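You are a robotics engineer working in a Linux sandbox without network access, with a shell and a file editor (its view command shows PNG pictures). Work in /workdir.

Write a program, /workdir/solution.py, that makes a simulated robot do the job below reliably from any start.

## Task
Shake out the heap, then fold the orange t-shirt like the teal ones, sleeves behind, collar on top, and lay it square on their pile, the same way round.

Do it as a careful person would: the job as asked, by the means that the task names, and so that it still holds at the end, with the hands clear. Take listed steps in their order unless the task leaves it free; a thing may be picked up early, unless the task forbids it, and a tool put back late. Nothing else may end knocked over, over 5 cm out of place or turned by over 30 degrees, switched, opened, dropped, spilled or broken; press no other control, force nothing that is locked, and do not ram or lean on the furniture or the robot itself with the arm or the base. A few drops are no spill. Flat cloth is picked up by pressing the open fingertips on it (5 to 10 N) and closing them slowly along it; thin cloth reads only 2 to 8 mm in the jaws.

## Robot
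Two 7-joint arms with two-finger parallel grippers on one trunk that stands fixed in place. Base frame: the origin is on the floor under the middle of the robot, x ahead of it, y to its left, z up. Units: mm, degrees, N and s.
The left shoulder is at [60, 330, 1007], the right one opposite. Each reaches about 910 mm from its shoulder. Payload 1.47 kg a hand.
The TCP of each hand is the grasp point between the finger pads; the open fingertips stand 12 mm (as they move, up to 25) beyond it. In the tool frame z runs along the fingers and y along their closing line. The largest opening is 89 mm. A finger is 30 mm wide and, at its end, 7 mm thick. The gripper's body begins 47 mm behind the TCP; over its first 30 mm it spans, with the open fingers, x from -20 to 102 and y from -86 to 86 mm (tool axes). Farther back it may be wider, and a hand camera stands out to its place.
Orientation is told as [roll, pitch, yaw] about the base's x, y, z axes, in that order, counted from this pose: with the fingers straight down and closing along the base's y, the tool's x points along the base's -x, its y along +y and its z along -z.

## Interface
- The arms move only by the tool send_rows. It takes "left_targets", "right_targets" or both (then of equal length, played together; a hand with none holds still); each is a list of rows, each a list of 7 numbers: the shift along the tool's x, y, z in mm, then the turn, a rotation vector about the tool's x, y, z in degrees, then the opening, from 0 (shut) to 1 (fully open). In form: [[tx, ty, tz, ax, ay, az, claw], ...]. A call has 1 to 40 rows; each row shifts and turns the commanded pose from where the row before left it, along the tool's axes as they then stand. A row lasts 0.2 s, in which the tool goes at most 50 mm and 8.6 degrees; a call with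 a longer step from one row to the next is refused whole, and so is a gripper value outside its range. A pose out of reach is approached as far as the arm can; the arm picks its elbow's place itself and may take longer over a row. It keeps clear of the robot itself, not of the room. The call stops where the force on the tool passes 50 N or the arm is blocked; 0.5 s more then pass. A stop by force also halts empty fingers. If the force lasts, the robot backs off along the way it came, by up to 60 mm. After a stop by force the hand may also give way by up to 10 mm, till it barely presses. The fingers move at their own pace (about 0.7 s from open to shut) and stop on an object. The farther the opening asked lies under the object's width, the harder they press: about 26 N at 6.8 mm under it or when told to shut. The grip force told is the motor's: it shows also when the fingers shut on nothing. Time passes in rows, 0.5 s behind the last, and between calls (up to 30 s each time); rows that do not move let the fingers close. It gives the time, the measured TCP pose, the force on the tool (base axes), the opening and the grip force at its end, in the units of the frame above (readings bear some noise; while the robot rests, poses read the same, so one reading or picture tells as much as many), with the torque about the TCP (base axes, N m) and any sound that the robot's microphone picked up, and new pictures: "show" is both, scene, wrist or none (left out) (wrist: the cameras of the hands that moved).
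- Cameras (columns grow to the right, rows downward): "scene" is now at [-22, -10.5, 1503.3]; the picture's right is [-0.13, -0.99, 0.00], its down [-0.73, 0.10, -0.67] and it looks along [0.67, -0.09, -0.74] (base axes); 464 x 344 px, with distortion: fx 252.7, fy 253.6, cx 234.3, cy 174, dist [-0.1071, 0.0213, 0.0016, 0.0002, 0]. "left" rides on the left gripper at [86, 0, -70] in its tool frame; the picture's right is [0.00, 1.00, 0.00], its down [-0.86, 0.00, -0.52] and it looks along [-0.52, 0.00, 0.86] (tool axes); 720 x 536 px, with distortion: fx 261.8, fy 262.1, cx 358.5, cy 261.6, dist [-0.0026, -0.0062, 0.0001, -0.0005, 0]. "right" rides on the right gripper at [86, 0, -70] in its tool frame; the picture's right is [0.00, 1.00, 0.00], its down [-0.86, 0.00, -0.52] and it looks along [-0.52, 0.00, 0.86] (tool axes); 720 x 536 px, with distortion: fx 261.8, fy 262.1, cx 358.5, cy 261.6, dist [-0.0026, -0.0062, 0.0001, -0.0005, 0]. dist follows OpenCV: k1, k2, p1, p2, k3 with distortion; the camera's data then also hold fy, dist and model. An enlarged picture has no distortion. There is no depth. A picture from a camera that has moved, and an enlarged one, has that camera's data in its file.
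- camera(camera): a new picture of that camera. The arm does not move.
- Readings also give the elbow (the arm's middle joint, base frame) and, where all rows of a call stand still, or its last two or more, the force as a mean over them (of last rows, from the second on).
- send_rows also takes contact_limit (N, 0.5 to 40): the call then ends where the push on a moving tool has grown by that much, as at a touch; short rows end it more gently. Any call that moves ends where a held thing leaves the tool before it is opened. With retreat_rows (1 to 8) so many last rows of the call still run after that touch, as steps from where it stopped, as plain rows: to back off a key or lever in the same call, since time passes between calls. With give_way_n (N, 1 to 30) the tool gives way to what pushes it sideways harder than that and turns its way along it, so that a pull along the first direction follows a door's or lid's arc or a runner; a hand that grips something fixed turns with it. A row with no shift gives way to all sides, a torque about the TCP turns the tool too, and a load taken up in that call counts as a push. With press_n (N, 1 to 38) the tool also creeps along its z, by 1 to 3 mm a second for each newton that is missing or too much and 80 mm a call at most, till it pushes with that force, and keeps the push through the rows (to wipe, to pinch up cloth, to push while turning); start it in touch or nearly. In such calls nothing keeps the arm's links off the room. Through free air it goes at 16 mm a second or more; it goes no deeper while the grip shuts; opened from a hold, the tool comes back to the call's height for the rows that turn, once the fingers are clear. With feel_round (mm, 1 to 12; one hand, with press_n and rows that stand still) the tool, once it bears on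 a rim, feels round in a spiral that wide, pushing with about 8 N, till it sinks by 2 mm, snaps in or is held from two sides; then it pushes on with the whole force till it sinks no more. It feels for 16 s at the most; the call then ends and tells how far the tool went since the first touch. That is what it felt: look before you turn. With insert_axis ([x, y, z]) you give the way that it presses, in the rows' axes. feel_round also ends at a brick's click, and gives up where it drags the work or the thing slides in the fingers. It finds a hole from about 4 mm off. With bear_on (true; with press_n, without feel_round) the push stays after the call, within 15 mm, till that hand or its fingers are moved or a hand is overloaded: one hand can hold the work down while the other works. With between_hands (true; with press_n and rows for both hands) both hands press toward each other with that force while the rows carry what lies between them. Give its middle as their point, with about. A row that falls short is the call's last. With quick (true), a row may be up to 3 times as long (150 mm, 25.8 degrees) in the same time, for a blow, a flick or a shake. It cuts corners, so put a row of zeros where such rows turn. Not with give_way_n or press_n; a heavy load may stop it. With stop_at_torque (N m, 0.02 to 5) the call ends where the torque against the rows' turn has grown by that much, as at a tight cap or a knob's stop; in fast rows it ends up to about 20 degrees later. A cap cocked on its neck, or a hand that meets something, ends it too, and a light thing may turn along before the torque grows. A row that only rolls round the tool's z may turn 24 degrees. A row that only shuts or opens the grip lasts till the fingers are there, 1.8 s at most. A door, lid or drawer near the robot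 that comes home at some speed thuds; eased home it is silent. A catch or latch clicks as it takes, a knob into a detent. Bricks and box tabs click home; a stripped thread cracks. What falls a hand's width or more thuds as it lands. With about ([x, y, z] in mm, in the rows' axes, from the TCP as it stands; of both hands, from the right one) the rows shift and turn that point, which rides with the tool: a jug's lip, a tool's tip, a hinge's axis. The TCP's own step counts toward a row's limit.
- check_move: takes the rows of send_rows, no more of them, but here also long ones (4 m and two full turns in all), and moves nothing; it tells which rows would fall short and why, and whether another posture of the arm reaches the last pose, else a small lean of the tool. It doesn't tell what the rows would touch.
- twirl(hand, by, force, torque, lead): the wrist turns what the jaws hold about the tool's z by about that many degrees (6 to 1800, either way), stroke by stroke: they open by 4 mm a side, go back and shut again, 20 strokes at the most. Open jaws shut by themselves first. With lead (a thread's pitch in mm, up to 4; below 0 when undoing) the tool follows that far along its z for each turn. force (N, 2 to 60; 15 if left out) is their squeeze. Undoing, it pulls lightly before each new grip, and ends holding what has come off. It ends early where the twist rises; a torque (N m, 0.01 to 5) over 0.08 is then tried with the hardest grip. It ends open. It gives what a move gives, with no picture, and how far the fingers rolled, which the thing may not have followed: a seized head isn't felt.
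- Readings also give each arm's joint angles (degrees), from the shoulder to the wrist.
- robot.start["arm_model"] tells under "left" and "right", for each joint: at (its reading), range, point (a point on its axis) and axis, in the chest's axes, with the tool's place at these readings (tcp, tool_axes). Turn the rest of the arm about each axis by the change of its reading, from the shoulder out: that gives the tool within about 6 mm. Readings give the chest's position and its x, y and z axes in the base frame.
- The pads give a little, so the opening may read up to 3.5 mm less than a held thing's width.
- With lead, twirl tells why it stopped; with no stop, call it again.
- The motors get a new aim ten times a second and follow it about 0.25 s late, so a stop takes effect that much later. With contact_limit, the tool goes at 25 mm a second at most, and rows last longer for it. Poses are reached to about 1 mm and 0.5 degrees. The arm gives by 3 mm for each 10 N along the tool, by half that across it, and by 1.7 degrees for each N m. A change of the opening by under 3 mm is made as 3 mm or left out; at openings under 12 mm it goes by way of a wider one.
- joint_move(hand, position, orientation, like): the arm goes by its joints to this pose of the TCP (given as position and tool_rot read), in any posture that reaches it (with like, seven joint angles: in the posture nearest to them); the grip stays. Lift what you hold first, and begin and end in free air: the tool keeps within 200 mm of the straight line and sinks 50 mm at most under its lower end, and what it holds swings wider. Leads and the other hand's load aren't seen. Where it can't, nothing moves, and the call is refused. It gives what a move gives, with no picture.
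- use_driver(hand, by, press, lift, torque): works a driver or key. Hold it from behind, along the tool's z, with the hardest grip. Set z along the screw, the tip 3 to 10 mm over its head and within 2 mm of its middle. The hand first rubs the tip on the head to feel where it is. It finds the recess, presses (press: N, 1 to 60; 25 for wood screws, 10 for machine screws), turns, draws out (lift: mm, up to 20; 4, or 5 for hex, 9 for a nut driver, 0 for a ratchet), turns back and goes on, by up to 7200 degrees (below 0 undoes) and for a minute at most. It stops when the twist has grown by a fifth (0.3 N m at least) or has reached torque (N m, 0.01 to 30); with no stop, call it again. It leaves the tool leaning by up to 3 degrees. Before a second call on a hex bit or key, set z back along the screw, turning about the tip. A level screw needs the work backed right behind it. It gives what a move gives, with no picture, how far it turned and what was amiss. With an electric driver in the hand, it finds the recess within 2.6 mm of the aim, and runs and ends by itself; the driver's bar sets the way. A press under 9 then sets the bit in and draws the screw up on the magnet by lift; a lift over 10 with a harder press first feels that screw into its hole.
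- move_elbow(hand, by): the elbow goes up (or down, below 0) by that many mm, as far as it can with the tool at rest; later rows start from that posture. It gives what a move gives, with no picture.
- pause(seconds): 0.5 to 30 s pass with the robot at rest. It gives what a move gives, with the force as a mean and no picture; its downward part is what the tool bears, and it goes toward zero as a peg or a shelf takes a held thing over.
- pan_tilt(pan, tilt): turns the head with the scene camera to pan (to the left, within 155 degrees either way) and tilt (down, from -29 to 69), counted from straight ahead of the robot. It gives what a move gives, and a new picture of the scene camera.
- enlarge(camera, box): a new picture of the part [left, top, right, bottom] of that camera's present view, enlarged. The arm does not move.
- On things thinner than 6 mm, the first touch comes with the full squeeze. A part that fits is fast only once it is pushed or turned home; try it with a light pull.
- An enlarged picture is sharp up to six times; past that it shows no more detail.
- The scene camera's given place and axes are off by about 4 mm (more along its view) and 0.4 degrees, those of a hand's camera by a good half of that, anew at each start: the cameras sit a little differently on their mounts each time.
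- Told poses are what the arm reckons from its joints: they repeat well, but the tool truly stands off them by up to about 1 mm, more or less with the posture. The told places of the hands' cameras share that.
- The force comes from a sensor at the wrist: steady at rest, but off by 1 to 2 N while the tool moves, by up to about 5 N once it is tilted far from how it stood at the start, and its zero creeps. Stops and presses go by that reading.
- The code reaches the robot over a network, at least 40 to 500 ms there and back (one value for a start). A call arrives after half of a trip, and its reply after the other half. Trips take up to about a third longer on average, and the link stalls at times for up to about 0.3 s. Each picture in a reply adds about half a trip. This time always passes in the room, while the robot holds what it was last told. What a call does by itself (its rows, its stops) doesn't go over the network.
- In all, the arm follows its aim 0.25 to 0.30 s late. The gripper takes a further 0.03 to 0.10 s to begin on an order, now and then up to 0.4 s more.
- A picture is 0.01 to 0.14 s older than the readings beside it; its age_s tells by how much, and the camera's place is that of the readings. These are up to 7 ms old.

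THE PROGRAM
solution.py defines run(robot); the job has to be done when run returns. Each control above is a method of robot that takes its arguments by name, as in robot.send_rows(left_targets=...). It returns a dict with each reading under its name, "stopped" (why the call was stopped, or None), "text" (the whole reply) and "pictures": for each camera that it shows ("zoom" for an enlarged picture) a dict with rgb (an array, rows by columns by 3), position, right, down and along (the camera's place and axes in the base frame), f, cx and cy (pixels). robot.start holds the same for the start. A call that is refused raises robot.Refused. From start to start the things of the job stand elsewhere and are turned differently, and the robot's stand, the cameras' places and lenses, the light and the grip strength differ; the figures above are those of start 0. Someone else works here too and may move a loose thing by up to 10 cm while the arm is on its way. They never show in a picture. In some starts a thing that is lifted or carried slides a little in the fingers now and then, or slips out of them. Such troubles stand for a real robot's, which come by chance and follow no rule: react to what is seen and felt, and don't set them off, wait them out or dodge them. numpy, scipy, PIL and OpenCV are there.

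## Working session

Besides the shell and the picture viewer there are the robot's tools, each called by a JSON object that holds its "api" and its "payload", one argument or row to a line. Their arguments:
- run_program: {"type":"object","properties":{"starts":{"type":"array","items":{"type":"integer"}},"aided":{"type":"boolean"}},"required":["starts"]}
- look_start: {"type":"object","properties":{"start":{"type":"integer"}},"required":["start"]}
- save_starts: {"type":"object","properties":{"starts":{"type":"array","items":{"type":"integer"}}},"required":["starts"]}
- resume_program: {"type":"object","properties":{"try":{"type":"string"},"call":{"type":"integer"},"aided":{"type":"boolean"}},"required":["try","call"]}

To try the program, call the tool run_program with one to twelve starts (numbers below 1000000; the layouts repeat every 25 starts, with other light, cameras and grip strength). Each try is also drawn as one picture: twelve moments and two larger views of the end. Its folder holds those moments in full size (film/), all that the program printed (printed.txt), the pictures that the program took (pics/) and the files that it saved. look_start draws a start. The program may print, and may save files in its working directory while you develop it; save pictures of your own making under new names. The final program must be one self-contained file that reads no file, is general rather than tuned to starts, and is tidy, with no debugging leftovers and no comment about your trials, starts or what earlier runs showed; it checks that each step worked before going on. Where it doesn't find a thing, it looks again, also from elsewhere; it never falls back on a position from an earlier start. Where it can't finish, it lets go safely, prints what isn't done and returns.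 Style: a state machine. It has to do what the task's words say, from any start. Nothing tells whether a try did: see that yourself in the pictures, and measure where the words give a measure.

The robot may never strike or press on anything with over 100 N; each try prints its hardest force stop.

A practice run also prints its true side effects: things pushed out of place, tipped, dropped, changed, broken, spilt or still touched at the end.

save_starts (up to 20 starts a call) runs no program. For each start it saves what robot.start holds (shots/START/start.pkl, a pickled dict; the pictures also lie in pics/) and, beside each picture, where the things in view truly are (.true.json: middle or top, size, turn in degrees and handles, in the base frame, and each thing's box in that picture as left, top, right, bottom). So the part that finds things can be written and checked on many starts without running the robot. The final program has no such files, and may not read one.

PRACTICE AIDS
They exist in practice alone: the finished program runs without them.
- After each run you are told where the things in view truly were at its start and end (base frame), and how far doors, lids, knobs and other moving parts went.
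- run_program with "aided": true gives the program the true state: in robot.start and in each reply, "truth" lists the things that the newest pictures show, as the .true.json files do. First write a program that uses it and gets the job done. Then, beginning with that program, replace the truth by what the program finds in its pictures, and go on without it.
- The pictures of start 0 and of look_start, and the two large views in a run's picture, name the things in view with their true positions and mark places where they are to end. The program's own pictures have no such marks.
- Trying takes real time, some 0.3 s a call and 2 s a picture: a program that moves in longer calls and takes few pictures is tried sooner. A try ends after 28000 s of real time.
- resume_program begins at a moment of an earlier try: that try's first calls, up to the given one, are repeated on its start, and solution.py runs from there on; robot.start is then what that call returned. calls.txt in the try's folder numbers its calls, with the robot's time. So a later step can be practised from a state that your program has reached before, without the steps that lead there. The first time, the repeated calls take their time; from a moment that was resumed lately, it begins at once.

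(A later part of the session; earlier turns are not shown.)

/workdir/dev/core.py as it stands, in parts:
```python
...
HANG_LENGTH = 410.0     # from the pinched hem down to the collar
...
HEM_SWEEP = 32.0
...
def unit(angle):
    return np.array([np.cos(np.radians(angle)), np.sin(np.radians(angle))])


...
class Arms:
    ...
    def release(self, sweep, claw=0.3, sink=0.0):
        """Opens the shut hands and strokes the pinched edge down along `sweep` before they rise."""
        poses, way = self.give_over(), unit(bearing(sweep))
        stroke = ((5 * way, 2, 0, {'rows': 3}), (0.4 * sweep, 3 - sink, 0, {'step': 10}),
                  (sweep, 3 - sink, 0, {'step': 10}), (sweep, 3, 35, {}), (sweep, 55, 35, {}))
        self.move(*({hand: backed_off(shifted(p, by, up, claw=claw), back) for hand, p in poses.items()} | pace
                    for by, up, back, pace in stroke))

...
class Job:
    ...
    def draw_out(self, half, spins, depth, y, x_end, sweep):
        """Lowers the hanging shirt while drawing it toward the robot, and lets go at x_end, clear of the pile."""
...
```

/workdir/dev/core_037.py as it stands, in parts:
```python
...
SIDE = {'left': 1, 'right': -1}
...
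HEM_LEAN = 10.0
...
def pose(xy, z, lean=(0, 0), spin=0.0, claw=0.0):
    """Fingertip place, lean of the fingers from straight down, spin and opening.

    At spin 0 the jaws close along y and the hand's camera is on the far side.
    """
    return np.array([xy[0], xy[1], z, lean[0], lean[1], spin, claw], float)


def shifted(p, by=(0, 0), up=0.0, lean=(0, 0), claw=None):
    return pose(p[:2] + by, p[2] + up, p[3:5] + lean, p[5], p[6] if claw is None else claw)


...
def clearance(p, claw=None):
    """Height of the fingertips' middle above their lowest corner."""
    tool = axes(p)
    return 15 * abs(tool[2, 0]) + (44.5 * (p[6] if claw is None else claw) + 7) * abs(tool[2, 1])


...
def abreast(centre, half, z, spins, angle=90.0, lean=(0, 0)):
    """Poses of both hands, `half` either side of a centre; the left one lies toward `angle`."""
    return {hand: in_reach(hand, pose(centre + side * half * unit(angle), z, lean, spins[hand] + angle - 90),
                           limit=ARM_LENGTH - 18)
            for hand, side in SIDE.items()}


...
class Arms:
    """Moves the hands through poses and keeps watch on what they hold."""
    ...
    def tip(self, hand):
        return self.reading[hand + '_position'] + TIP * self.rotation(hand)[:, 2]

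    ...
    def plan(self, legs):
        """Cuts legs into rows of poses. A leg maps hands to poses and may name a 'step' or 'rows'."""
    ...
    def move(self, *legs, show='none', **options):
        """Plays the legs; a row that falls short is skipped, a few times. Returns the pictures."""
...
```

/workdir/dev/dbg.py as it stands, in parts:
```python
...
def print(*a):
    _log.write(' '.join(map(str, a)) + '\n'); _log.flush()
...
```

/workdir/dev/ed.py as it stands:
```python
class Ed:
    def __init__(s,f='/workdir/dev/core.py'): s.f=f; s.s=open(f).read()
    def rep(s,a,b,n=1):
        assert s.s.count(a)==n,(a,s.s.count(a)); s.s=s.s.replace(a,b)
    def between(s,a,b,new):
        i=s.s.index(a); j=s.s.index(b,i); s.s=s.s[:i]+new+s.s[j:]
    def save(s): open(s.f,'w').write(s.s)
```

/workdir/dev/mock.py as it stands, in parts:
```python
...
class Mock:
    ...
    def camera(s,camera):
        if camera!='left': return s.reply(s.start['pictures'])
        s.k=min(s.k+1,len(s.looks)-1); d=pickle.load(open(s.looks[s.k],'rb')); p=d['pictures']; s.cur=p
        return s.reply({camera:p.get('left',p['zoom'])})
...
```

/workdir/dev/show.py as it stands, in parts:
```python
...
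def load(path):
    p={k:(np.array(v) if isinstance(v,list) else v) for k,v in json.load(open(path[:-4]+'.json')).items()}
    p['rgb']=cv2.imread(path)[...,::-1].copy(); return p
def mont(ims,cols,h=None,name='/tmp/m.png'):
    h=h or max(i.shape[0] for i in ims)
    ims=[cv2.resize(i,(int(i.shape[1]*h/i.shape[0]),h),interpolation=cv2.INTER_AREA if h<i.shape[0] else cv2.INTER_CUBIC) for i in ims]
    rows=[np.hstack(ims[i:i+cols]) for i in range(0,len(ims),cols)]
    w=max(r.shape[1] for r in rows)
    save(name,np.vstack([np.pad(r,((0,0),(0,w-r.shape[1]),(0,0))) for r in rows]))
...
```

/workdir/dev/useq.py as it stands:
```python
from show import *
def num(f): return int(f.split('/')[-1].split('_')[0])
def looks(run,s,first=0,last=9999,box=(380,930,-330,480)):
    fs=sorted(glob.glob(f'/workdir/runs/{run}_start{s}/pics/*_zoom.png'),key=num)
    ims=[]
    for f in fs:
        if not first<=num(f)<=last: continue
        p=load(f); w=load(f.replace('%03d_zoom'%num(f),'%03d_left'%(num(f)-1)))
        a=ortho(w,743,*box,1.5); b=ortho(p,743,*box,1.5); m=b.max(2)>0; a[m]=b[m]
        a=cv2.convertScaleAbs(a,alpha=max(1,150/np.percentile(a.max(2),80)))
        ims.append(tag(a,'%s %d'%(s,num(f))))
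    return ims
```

View /tmp/m.png

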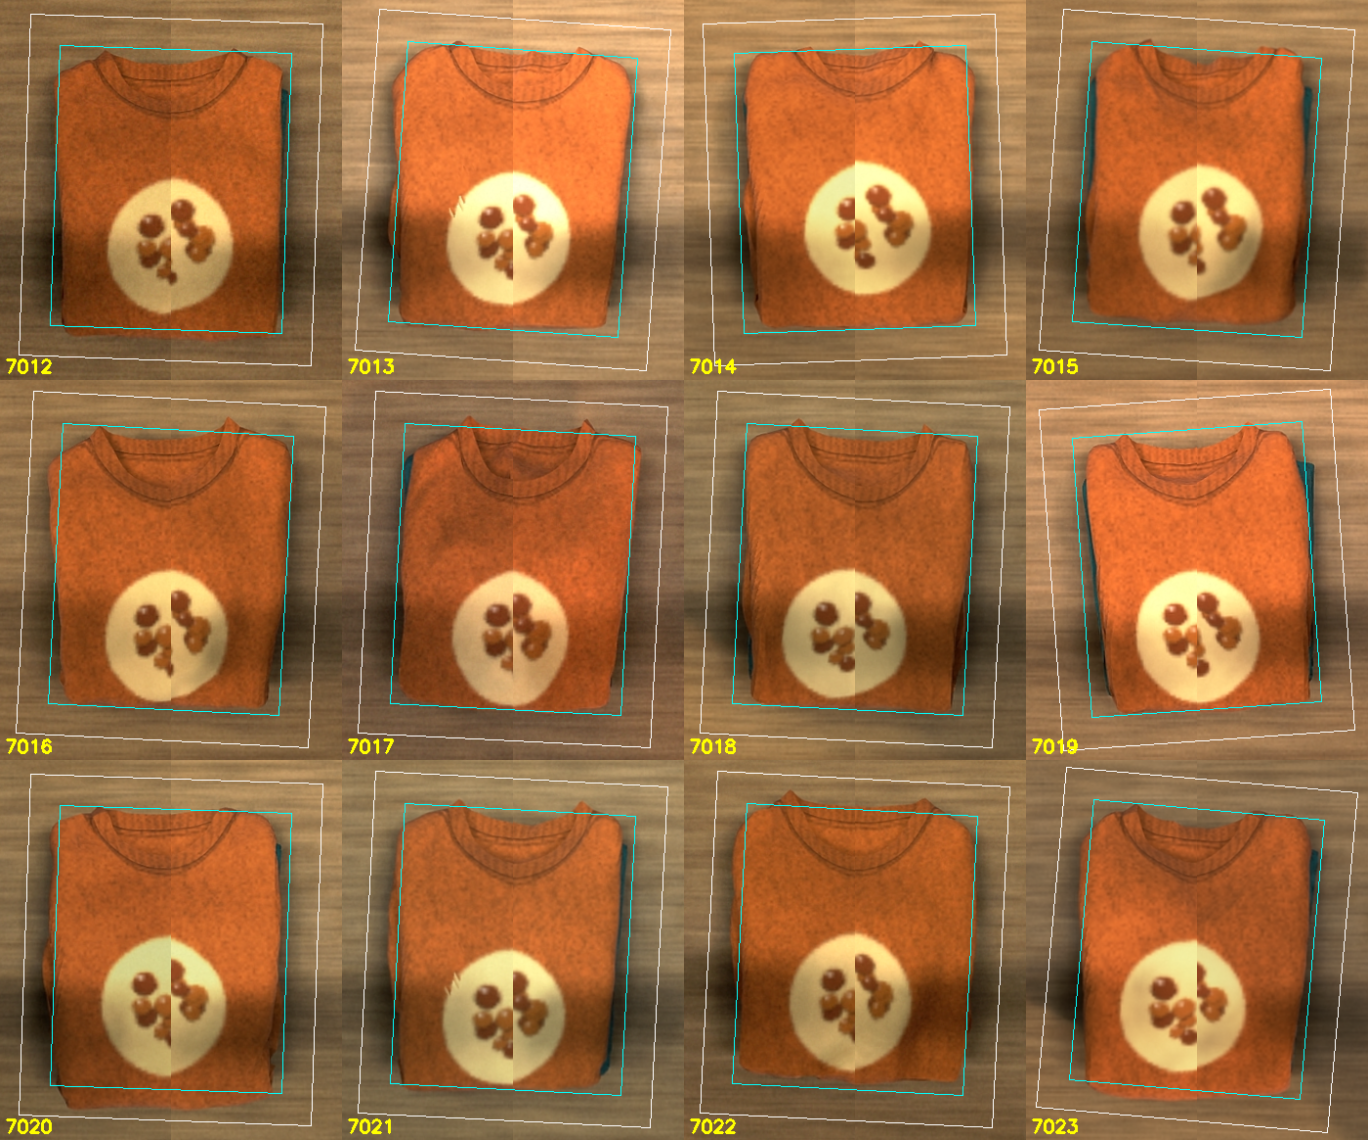

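```bash
cd /workdir; cat > solution.py <<'E'
def run(robot):
    print(robot.start['text'])
    robot.camera(camera='scene'); robot.camera(camera='right'); robot.camera(camera='left')
E
cd dev; python3 - <<'E'
import re
s=open('useq.py').read()
s=s.replace("""w=load(f.replace('%03d_zoom'%num(f),'%03d_left'%(num(f)-1)))""","""w=load(max((g for g in glob.glob(f.rsplit('/',1)[0]+'/*_left.png') if num(g)<num(f)),key=num))""")
open('useq.py','w').write(s)
E
python3 -c "
from useq import *
r='/workdir/runs/038_start7012/pics/'
mont(looks('038',7012,20,120)+[load(r+f)['rgb'] for f in ('044_scene.png','063_scene.png','088_scene.png')],4,300)"
```

```text
(no output)
```

{"api": "resume_program", "payload": {
  "try": "038_start7012",
  "call": 70
}}

```text
start 7012: the program ran to its end; ended at 144 s after 3 calls; force stops 1, the hardest at 50 N; side effects: tee is still touched; picture: runs/039_start7012/film.png
truly, at the start (base frame, mm): orange t-shirt middle [641.0, -41.0, 772.0], its own corners (two of the hem, then the upper outer ends) [[562.0, -45.0, 741.0], [634.0, -36.0, 741.0], [690.0, -139.0, 741.0], [586.0, 36.0, 741.0]], the middle of its top edge [725.0, -63.0, 745.0], 21% lying open; folded teal t-shirt middle [642.0, 356.0, 771.0], turned -87.0 degrees; folded teal t-shirt middle [653.0, 349.0, 750.0], turned -90.0 degrees
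truly, at the end (base frame, mm): orange t-shirt middle [658.0, 23.0, 747.0], its own corners (two of the hem, then the upper outer ends) [[491.0, 160.0, 782.0], [509.0, -80.0, 758.0], [761.0, -120.0, 756.0], [756.0, 217.0, 744.0]], the middle of its top edge [841.0, -8.0, 742.0], 77% lying open; folded teal t-shirt middle [642.0, 356.0, 771.0], turned -87.0 degrees; folded teal t-shirt middle [653.0, 349.0, 750.0], turned -90.0 degrees
clock: 143.8
left_position: [473.7, 159.4, 772.6]
left_tool_rot: [0.4, 10.1, 179.9]
left_ft_force: [-0.2, -0.8, 1.3]
left_moment: [0.02, -0.05, 0.0]
left_opening: 3.3
left_grip_force: 23.5
left_joint angles: [18.7, 13.0, 3.3, 141.7, -14.8, 16.3, 35.6]
left_elbow: [170.1, 290.0, 1281.1]
right_position: [474.3, -89.3, 773.7]
right_tool_rot: [-0.6, 10.8, -179.8]
right_ft_force: [-0.1, 0.2, 0.6]
right_moment: [0.04, 0.0, 0.0]
right_opening: 2.0
right_grip_force: 27.5
right_joint angles: [26.8, 17.2, 3.4, 134.9, -18.0, 19.1, 46.2]
right_elbow: [180.0, -265.9, 1271.9]
left joints allow a turn about the tool's z of: [250.0, -200.0]
right joints allow a turn about the tool's z of: [190.0, -250.0]
chest position: [0.1, 0.1, 1007.1]
chest axes: [[1.0, 0.0, 0.0], [0.0, 1.0, 0.0], [0.0, 0.0, 1.0]]
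head pan, tilt: [-6.4, 47.3]
stops so far: 1, the hardest at 50 N
stopped in row 28 (right hand): the force on the tool passed its limit at 50 N (the readings are from after the stop); the commanded pose is now the measured one
```

```bash
cd /workdir; cp dev/core_037.py solution.py; ls runs | tail -2
```

```text
038_start7023
039_start7012
```

View /tmp/m.png

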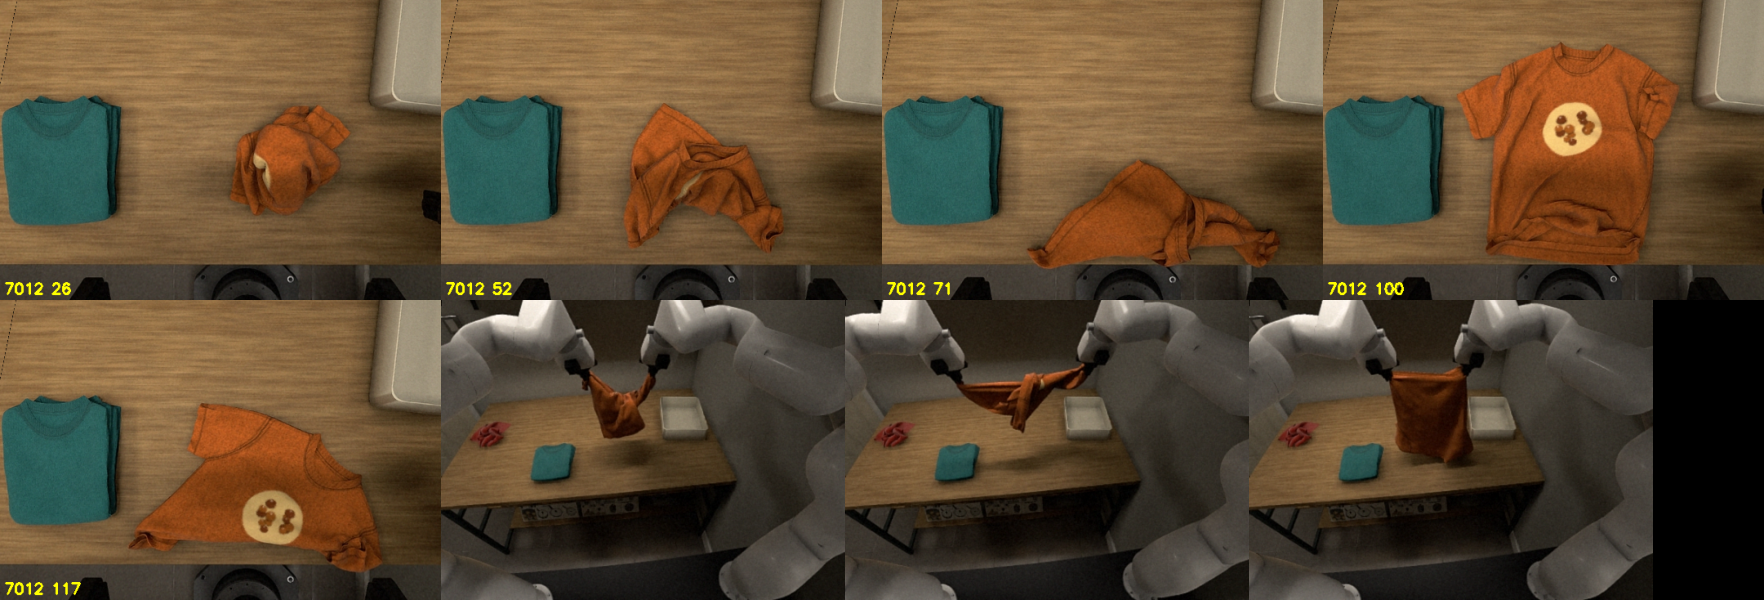

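```bash
cd /workdir/dev; ls ../runs/039_start7012/pics; python3 -c "
from useq import *
fs=sorted(glob.glob('/workdir/runs/039_start7012/pics/*.png'))[-3:]
mont([cv2.convertScaleAbs(load(f)['rgb'],alpha=1.8) for f in fs],3,450)"; grep -h "force on the tool passed" ../runs/0[23]*/log.txt | cut -c1-150 | head -20; grep -h hardest ../runs/03[456]*/log.txt | head -40 | tr '\n' ';'
```

```text
093_scene.json
093_scene.png
094_right.json
094_right.png
095_left.json
095_left.png
  !! ['stopped in row 10 (left hand): the force on the tool passed its limit at 65 N (the readings are from after the stop) (hand on the other arm); t
recover: stopped in row 10 (left hand): the force on the tool passed its limit at 65 N (the readings are from after the stop) (hand on the other arm);
  !! ['stopped in row 4 (left hand): the force on the tool passed its limit at 59 N (the readings are from after the stop) (hand on the other arm); th
recover: stopped in row 4 (left hand): the force on the tool passed its limit at 59 N (the readings are from after the stop) (hand on the other arm); 
  !! ['stopped in row 4 (left hand): the force on the tool passed its limit at 53 N (the readings are from after the stop) (hand on the other arm); th
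recover: stopped in row 4 (left hand): the force on the tool passed its limit at 53 N (the readings are from after the stop) (hand on the other arm); 
  !! ['the left wrist leant on something, up to 262 N', 'hardest press of base, trunk or arm so far: 93 N', 'stopped in row 5 (right hand): the force 
recover: stopped in row 5 (right hand): the force on the tool passed its limit at 139 N (the readings are from after the stop) (hand on the other arm)
  !! ['the left wrist leant on something, up to 34 N', 'hardest press of base, trunk or arm so far: 93 N', 'stopped in row 5 (left hand): the force on
recover: stopped in row 5 (left hand): the force on the tool passed its limit at 56 N (the readings are from after the stop) (hand on the other arm); 
  !! ['hardest press of base, trunk or arm so far: 93 N', 'stopped in row 3 (right hand): the force on the tool passed its limit at 50 N (the readings
recover: stopped in row 3 (right hand): the force on the tool passed its limit at 50 N (the readings are from after the stop) (hand on the other arm);
  !! ['hardest press of base, trunk or arm so far: 93 N', 'stopped in row 5 (left hand): the force on the tool passed its limit at 61 N (the readings 
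recover: stopped in row 5 (left hand): the force on the tool passed its limit at 61 N (the readings are from after the stop) (hand on the other arm); 
  !! ['hardest press of base, trunk or arm so far: 93 N', 'stopped in row 4 (left hand): the force on the tool passed its limit at 66 N (the readings 
recover: stopped in row 4 (left hand): the force on the tool passed its limit at 66 N (the readings are from after the stop) (hand on the other arm); 
  !! ['hardest press of base, trunk or arm so far: 93 N', 'stopped in row 4 (right hand): the force on the tool passed its limit at 54 N (the readings
recover: stopped in row 4 (right hand): the force on the tool passed its limit at 54 N (the readings are from after the stop) (hand on the other arm);
  !! ['the right wrist leant on something, up to 6 N', 'hardest press of base, trunk or arm so far: 93 N', 'stopped in row 5 (left hand): the force on
recover: stopped in row 5 (left hand): the force on the tool passed its limit at 70 N (the readings are from after the stop) (hand on the other arm); 
```

View /tmp/m.png

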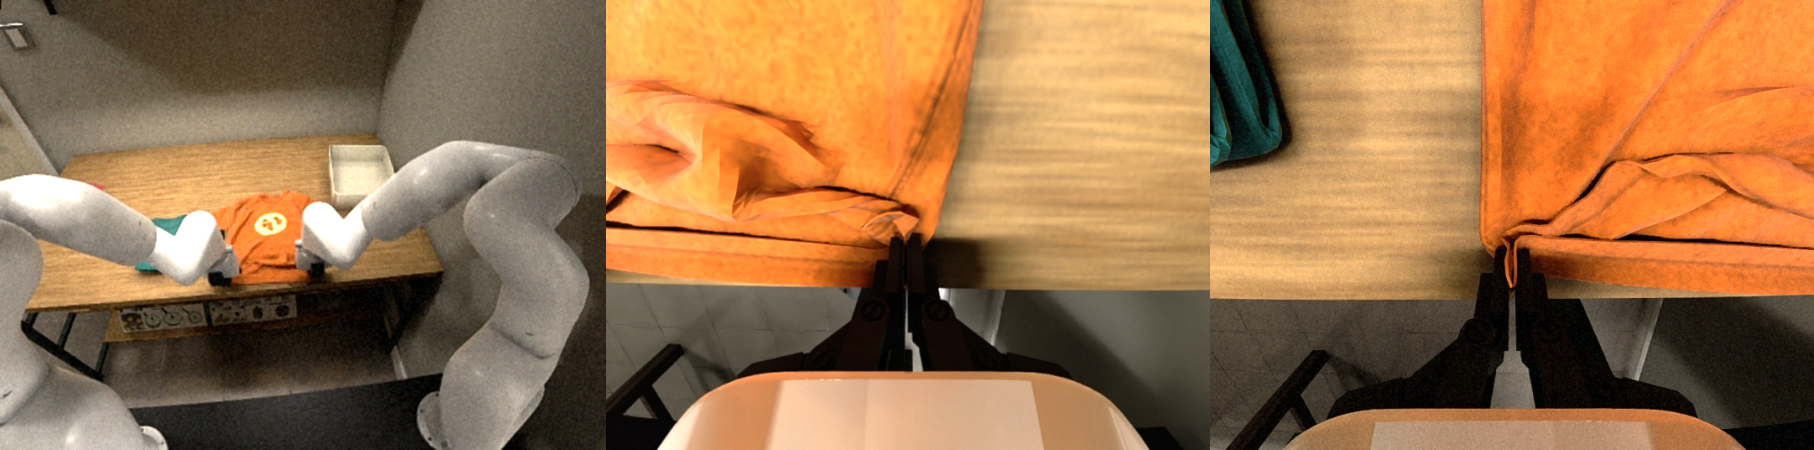

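```bash
cd /workdir; cp dev/core_037.py solution.py; cat >> solution.py <<'E'

def run(robot):
    arms=Arms(robot); spins=dict.fromkeys(SIDE,0)
    for h in SIDE: arms.aim[h]=pose(arms.tip(h),arms.tip(h)[2])
    print(robot.start['text'][:900])
    table=740.3; half=124.4; y=35; x_end=478; depth=400
    last = abreast(np.array([x_end, y]), half, table + 30, spins, lean=(HEM_LEAN, 0))
    for p in last.values(): p[2] = table + 5 + clearance(p, 0.3)
    first = np.array([min(x_end + depth + 15, 895), y, table + depth + 15, half]); legs=[]
    for share in (0, 0, 1 / 3, 2 / 3, 1):
        x, yy, z, hf = first + share * (np.array([x_end + 35, y, last['left'][2] + 22, half]) - first)
        legs.append(abreast(np.array([x, yy]), hf, z, spins, lean=(HEM_LEAN * share, 0)) | {'step': 38 if share else 48})
    print(len(arms.plan(legs+[last|{'step':20}])))
    arms.move(*legs)
    def rep(): 
        r=arms.reading; print(*[(np.round(arms.tip(h),1).tolist(),r[h+'_ft_force'],r[h+'_joint angles']) for h in ('right',)], r['left_ft_force'], r['stopped'])
    rep()
    for k in (14,9,6,3,0,-2,-4):
        arms.move({h:shifted(p,(35*k/22,0),k) for h,p in last.items()}); rep()
E
```

```text
(no output)
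```

{"api": "resume_program", "payload": {
  "try": "038_start7012",
  "call": 69
}}

```text
start 7012: the program ran to its end; ended at 150 s after 8 calls; force stops 0; side effects: tee is still touched; picture: runs/040_start7012/film.png
truly, at the start (base frame, mm): orange t-shirt middle [641.0, -41.0, 772.0], its own corners (two of the hem, then the upper outer ends) [[562.0, -45.0, 741.0], [634.0, -36.0, 741.0], [690.0, -139.0, 741.0], [586.0, 36.0, 741.0]], the middle of its top edge [725.0, -63.0, 745.0], 21% lying open; folded teal t-shirt middle [642.0, 356.0, 771.0], turned -87.0 degrees; folded teal t-shirt middle [653.0, 349.0, 750.0], turned -90.0 degrees
truly, at the end (base frame, mm): orange t-shirt middle [654.0, 25.0, 747.0], its own corners (two of the hem, then the upper outer ends) [[484.0, 160.0, 779.0], [492.0, -82.0, 762.0], [768.0, -110.0, 753.0], [760.0, 219.0, 743.0]], the middle of its top edge [838.0, -1.0, 742.0], 78% lying open; folded teal t-shirt middle [642.0, 356.0, 771.0], turned -87.0 degrees; folded teal t-shirt middle [653.0, 349.0, 750.0], turned -90.0 degrees
clock: 136.8
left_position: [607.4, 128.9, 1200.7]
left_tool_rot: [7.3, 30.3, -178.1]
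left_ft_force: [-0.2, -0.9, -0.1]
left_moment: [0.01, 0.01, -0.01]
left_opening: 3.3
left_grip_force: 23.5
left_joint angles: [17.2, -0.9, 4.6, 91.6, -5.6, 58.6, 23.3]
left_elbow: [105.1, 312.0, 1301.1]
right_position: [607.7, -128.1, 1201.2]
right_tool_rot: [-7.3, 30.0, 178.0]
right_ft_force: [-0.2, 0.2, -0.1]
right_moment: [0.11, -0.04, 0.03]
right_opening: 2.0
right_grip_force: 27.5
right_joint angles: [20.1, -0.5, 1.8, 91.0, -5.7, 59.1, 23.6]
right_elbow: [106.0, -310.9, 1299.9]
left joints allow a turn about the tool's z of: [190.0, -150.0]
right joints allow a turn about the tool's z of: [150.0, -190.0]
chest position: [0.1, 0.1, 1007.1]
chest axes: [[1.0, 0.0, 0.0], [0.0, 1.0, 0.0], [0.0, 0.0, 1.0]]
head pan, tilt: [-6.4, 47.3]
29
([514.4, -90.4, 769.3], [0.2, 1.2, 0.7], [27.1, 18.6, 1.7, 127.6, -12.7, 25.5, 39.9]) [0.1, -1.0, 0.3] None
([501.1, -89.5, 761.2], [0.5, 0.5, 0.7], [28.2, 18.1, 1.3, 130.2, -13.8, 23.5, 41.8]) [-0.1, -0.7, 0.6] None
([491.6, -89.0, 757.1], [0.4, 0.9, 0.7], [29.0, 17.6, 1.1, 131.8, -14.5, 22.4, 43.1]) [-0.2, -0.9, 0.3] None
([486.8, -89.6, 754.6], [-0.1, 0.4, 0.9], [29.3, 17.4, 0.9, 132.8, -14.9, 21.6, 43.6]) [-0.1, -0.6, 0.6] None
([483.3, -89.2, 751.1], [0.6, 0.5, 1.3], [29.7, 17.5, 0.6, 133.4, -15.3, 20.9, 44.4]) [-0.1, -0.8, 0.7] None
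([478.0, -89.7, 748.3], [0.8, 0.3, 2.3], [30.1, 17.3, 0.5, 134.4, -15.7, 20.2, 45.0]) [0.4, -0.7, 1.7] None
([475.6, -88.6, 746.7], [1.5, 0.5, 4.0], [30.4, 17.3, 0.3, 134.8, -16.1, 19.7, 45.5]) [0.5, -0.5, 1.9] None
([473.0, -88.7, 746.1], [1.9, 0.5, 6.7], [30.7, 17.0, 0.1, 135.5, -16.5, 19.0, 46.0]) [0.9, -0.5, 3.0] None
```

```bash
cd /workdir; cp dev/core_037.py solution.py
```

```text
(no output)
```

```bash
cd /workdir; cp dev/core_037.py solution.py; cat >> solution.py <<'E'

def run(robot):
    arms=Arms(robot); spins=dict.fromkeys(SIDE,0)
    for h in SIDE: arms.aim[h]=pose(arms.tip(h),arms.tip(h)[2])
    table=740.0; half=124.4; y=35; x_end=478; depth=385
    last = abreast(np.array([x_end, y]), half, table + 30, spins, lean=(HEM_LEAN, 0))
    for p in last.values(): p[2] = table + 5 + clearance(p, 0.3)
    first = np.array([min(x_end + depth + 15, 895), y, table + depth + 15, half]); legs=[]
    for share in (0, 0, 1 / 3, 2 / 3, 1):
        x, yy, z, hf = first + share * (np.array([x_end + 35, y, last['left'][2] + 22, half]) - first)
        legs.append(abreast(np.array([x, yy]), hf, z, spins, lean=(HEM_LEAN * share, 0)) | {'step': 38 if share else 48})
    P=arms.plan(legs+[last|{'step':20}]); print(len(P)); print([np.round(p['right'][:3]).tolist() for p in P[-8:]])
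    def rep(): 
        r=arms.reading; print(r['clock'],*[(np.round(arms.tip(h),1).tolist(),r[h+'_ft_force'],r[h+'_joint angles']) for h in ('right',)], r['left_ft_force'], r['stopped'])
    try: arms.move(*legs,last|{'step':20})
    except Trouble as t: print(t)
    rep()
    for k in range(3):
        arms.move(*legs[-2:-4:-1])
        try: arms.move(*legs[-2:],last|{'step':20})
        except Trouble as t: print(t)
        rep()
E
```

```text
(no output)
```

{"api": "resume_program", "payload": {
  "try": "038_start7012",
  "call": 69
}}

```text
start 7012: the program ran to its end; ended at 163 s after 7 calls; force stops 0; side effects: tee is still touched; picture: runs/041_start7012/film.png
truly, at the start (base frame, mm): orange t-shirt middle [641.0, -41.0, 772.0], its own corners (two of the hem, then the upper outer ends) [[562.0, -45.0, 741.0], [634.0, -36.0, 741.0], [690.0, -139.0, 741.0], [586.0, 36.0, 741.0]], the middle of its top edge [725.0, -63.0, 745.0], 21% lying open; folded teal t-shirt middle [642.0, 356.0, 771.0], turned -87.0 degrees; folded teal t-shirt middle [653.0, 349.0, 750.0], turned -90.0 degrees
truly, at the end (base frame, mm): orange t-shirt middle [659.0, 26.0, 747.0], its own corners (two of the hem, then the upper outer ends) [[492.0, 160.0, 782.0], [523.0, -92.0, 760.0], [770.0, -112.0, 755.0], [739.0, 215.0, 748.0]], the middle of its top edge [841.0, 1.0, 742.0], 77% lying open; folded teal t-shirt middle [642.0, 356.0, 771.0], turned -87.0 degrees; folded teal t-shirt middle [653.0, 349.0, 750.0], turned -90.0 degrees
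28
[[610.0, -89.0, 868.0], [586.0, -89.0, 844.0], [562.0, -89.0, 819.0], [537.0, -89.0, 794.0], [513.0, -89.0, 770.0], [501.0, -89.0, 762.0], [490.0, -89.0, 755.0], [478.0, -89.0, 748.0]]
143.3 ([479.7, -89.6, 747.7], [1.0, 0.7, 3.0], [30.6, 17.6, -0.1, 134.2, -15.5, 20.0, 44.8]) [0.1, -0.9, 1.4] None
150.9 ([479.3, -90.0, 747.4], [0.8, 0.7, 3.0], [30.6, 17.5, -0.1, 134.2, -15.8, 20.2, 45.1]) [0.1, -0.5, 2.3] None
157.3 ([479.6, -89.2, 747.3], [0.9, 0.7, 2.9], [30.7, 17.6, -0.1, 134.2, -16.0, 20.0, 45.2]) [0.3, -0.6, 1.3] None
163.4 ([480.2, -90.2, 748.6], [1.0, 0.7, 3.4], [30.3, 17.5, 0.1, 134.1, -15.7, 20.3, 45.0]) [0.1, -0.5, 1.3] None
```

```bash
cd /workdir; cp dev/core_037.py solution.py
```

```text
(no output)
```

```bash
cd /workdir/dev; python3 -c "
from useq import *
mont(looks('037',7000,20)+looks('037',7011,20),8,150)"; python3 -c "
from PIL import Image
print(Image.open('/tmp/m.png').size)"
```

```text
(1760, 1050)
```

View /tmp/m.png

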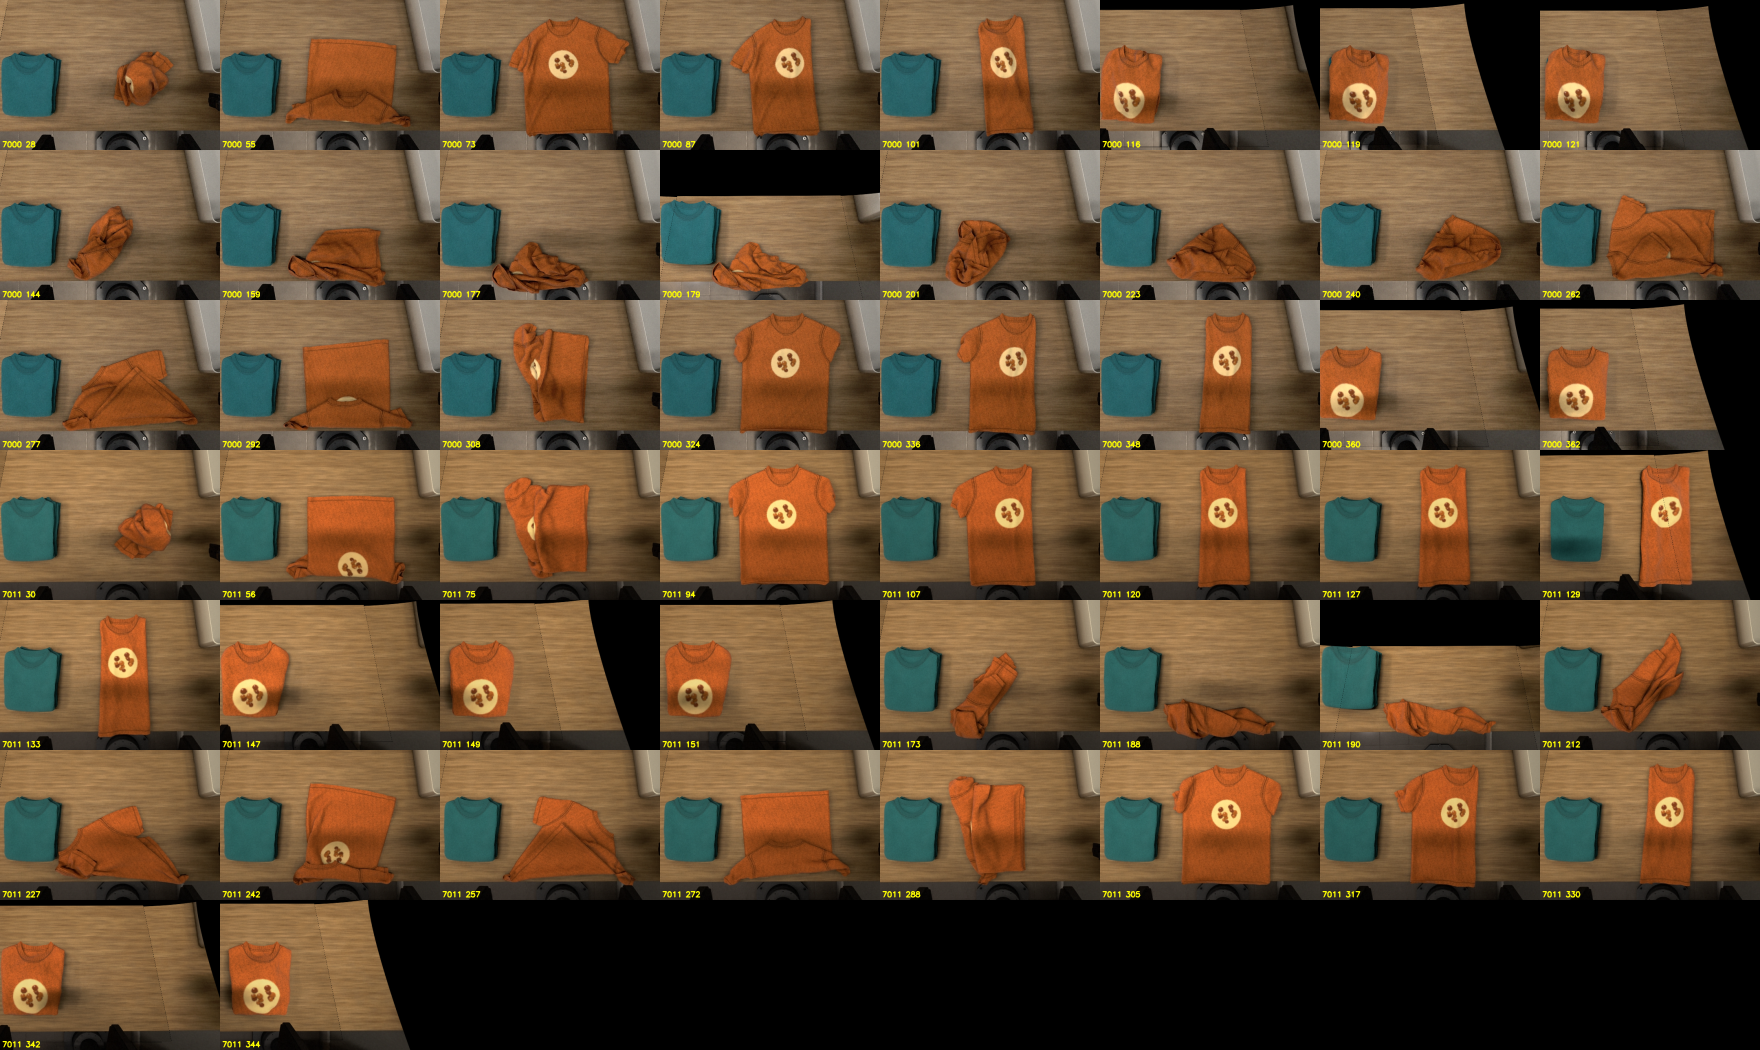

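```bash
cd /workdir/dev; python3 - <<'E'
from ed import Ed
e=Ed()
e.rep("""            self.draw_out(half, spins, HANG_LENGTH, self.lane, x_end, HEM_SWEEP)
""","""            self.draw_out(half, spins, HANG_LENGTH, self.lane, x_end, above=5, last_step=20)
            self.arms.release(-HEM_SWEEP * unit(0))
""")
e.rep("""        self.draw_out(half, spins, np.clip(hanging.depth, 220, HANG_LENGTH), y - np.clip(hanging.middle, -50, 50),
                      self.edge + np.interp(hanging.depth, (280, 320), (45, 33)), 8)
""","""        x_end = self.edge + np.interp(hanging.depth, (200, 280, 320), (85, 45, 33))
        self.draw_out(half, spins, np.clip(hanging.depth, 220, HANG_LENGTH), y - np.clip(hanging.middle, -50, 50),
                      x_end, above=9, last_step=11)
        self.arms.release(-8 * unit(0))
""")
e.rep('''    def draw_out(self, half, spins, depth, y, x_end, sweep):
        """Lowers the hanging shirt while drawing it toward the robot, and lets go at x_end, clear of the pile."""
''','''    def draw_out(self, half, spins, depth, y, x_end, above, last_step):
        """Lowers the hanging shirt while drawing it toward the robot, clear of the pile, till the hands are at x_end."""
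''')
e.rep("""            p[2] = self.table + 5 + clearance(p, 0.3)
        first =""","""            p[2] = self.table + above + clearance(p, 0.3)
        first =""")
e.rep("""        self.arms.move(*legs, last | {'step': 20})
        self.arms.release(-sweep * unit(0))
""","""        self.arms.move(*legs, last | {'step': last_step})
""")
e.rep('"""Lowers the hanging shirt while drawing it toward the robot, clear of the pile, till the hands are at x_end."""','"""Lowers the hanging shirt while drawing it toward the robot as far as x_end, clear of the pile."""')
e.save()
E
grep -n "draw_out(" core.py; awk 'length>120{print FNR": "$0}' core.py; cp core.py core_042.py; cp core.py ../solution.py; python3 -m py_compile ../solution.py && echo ok
```

```text
823:            self.draw_out(half, spins, HANG_LENGTH, self.lane, x_end, above=5, last_step=20)
1180:        self.draw_out(half, spins, np.clip(hanging.depth, 220, HANG_LENGTH), y - np.clip(hanging.middle, -50, 50),
1184:    def draw_out(self, half, spins, depth, y, x_end, above, last_step):
ok
```

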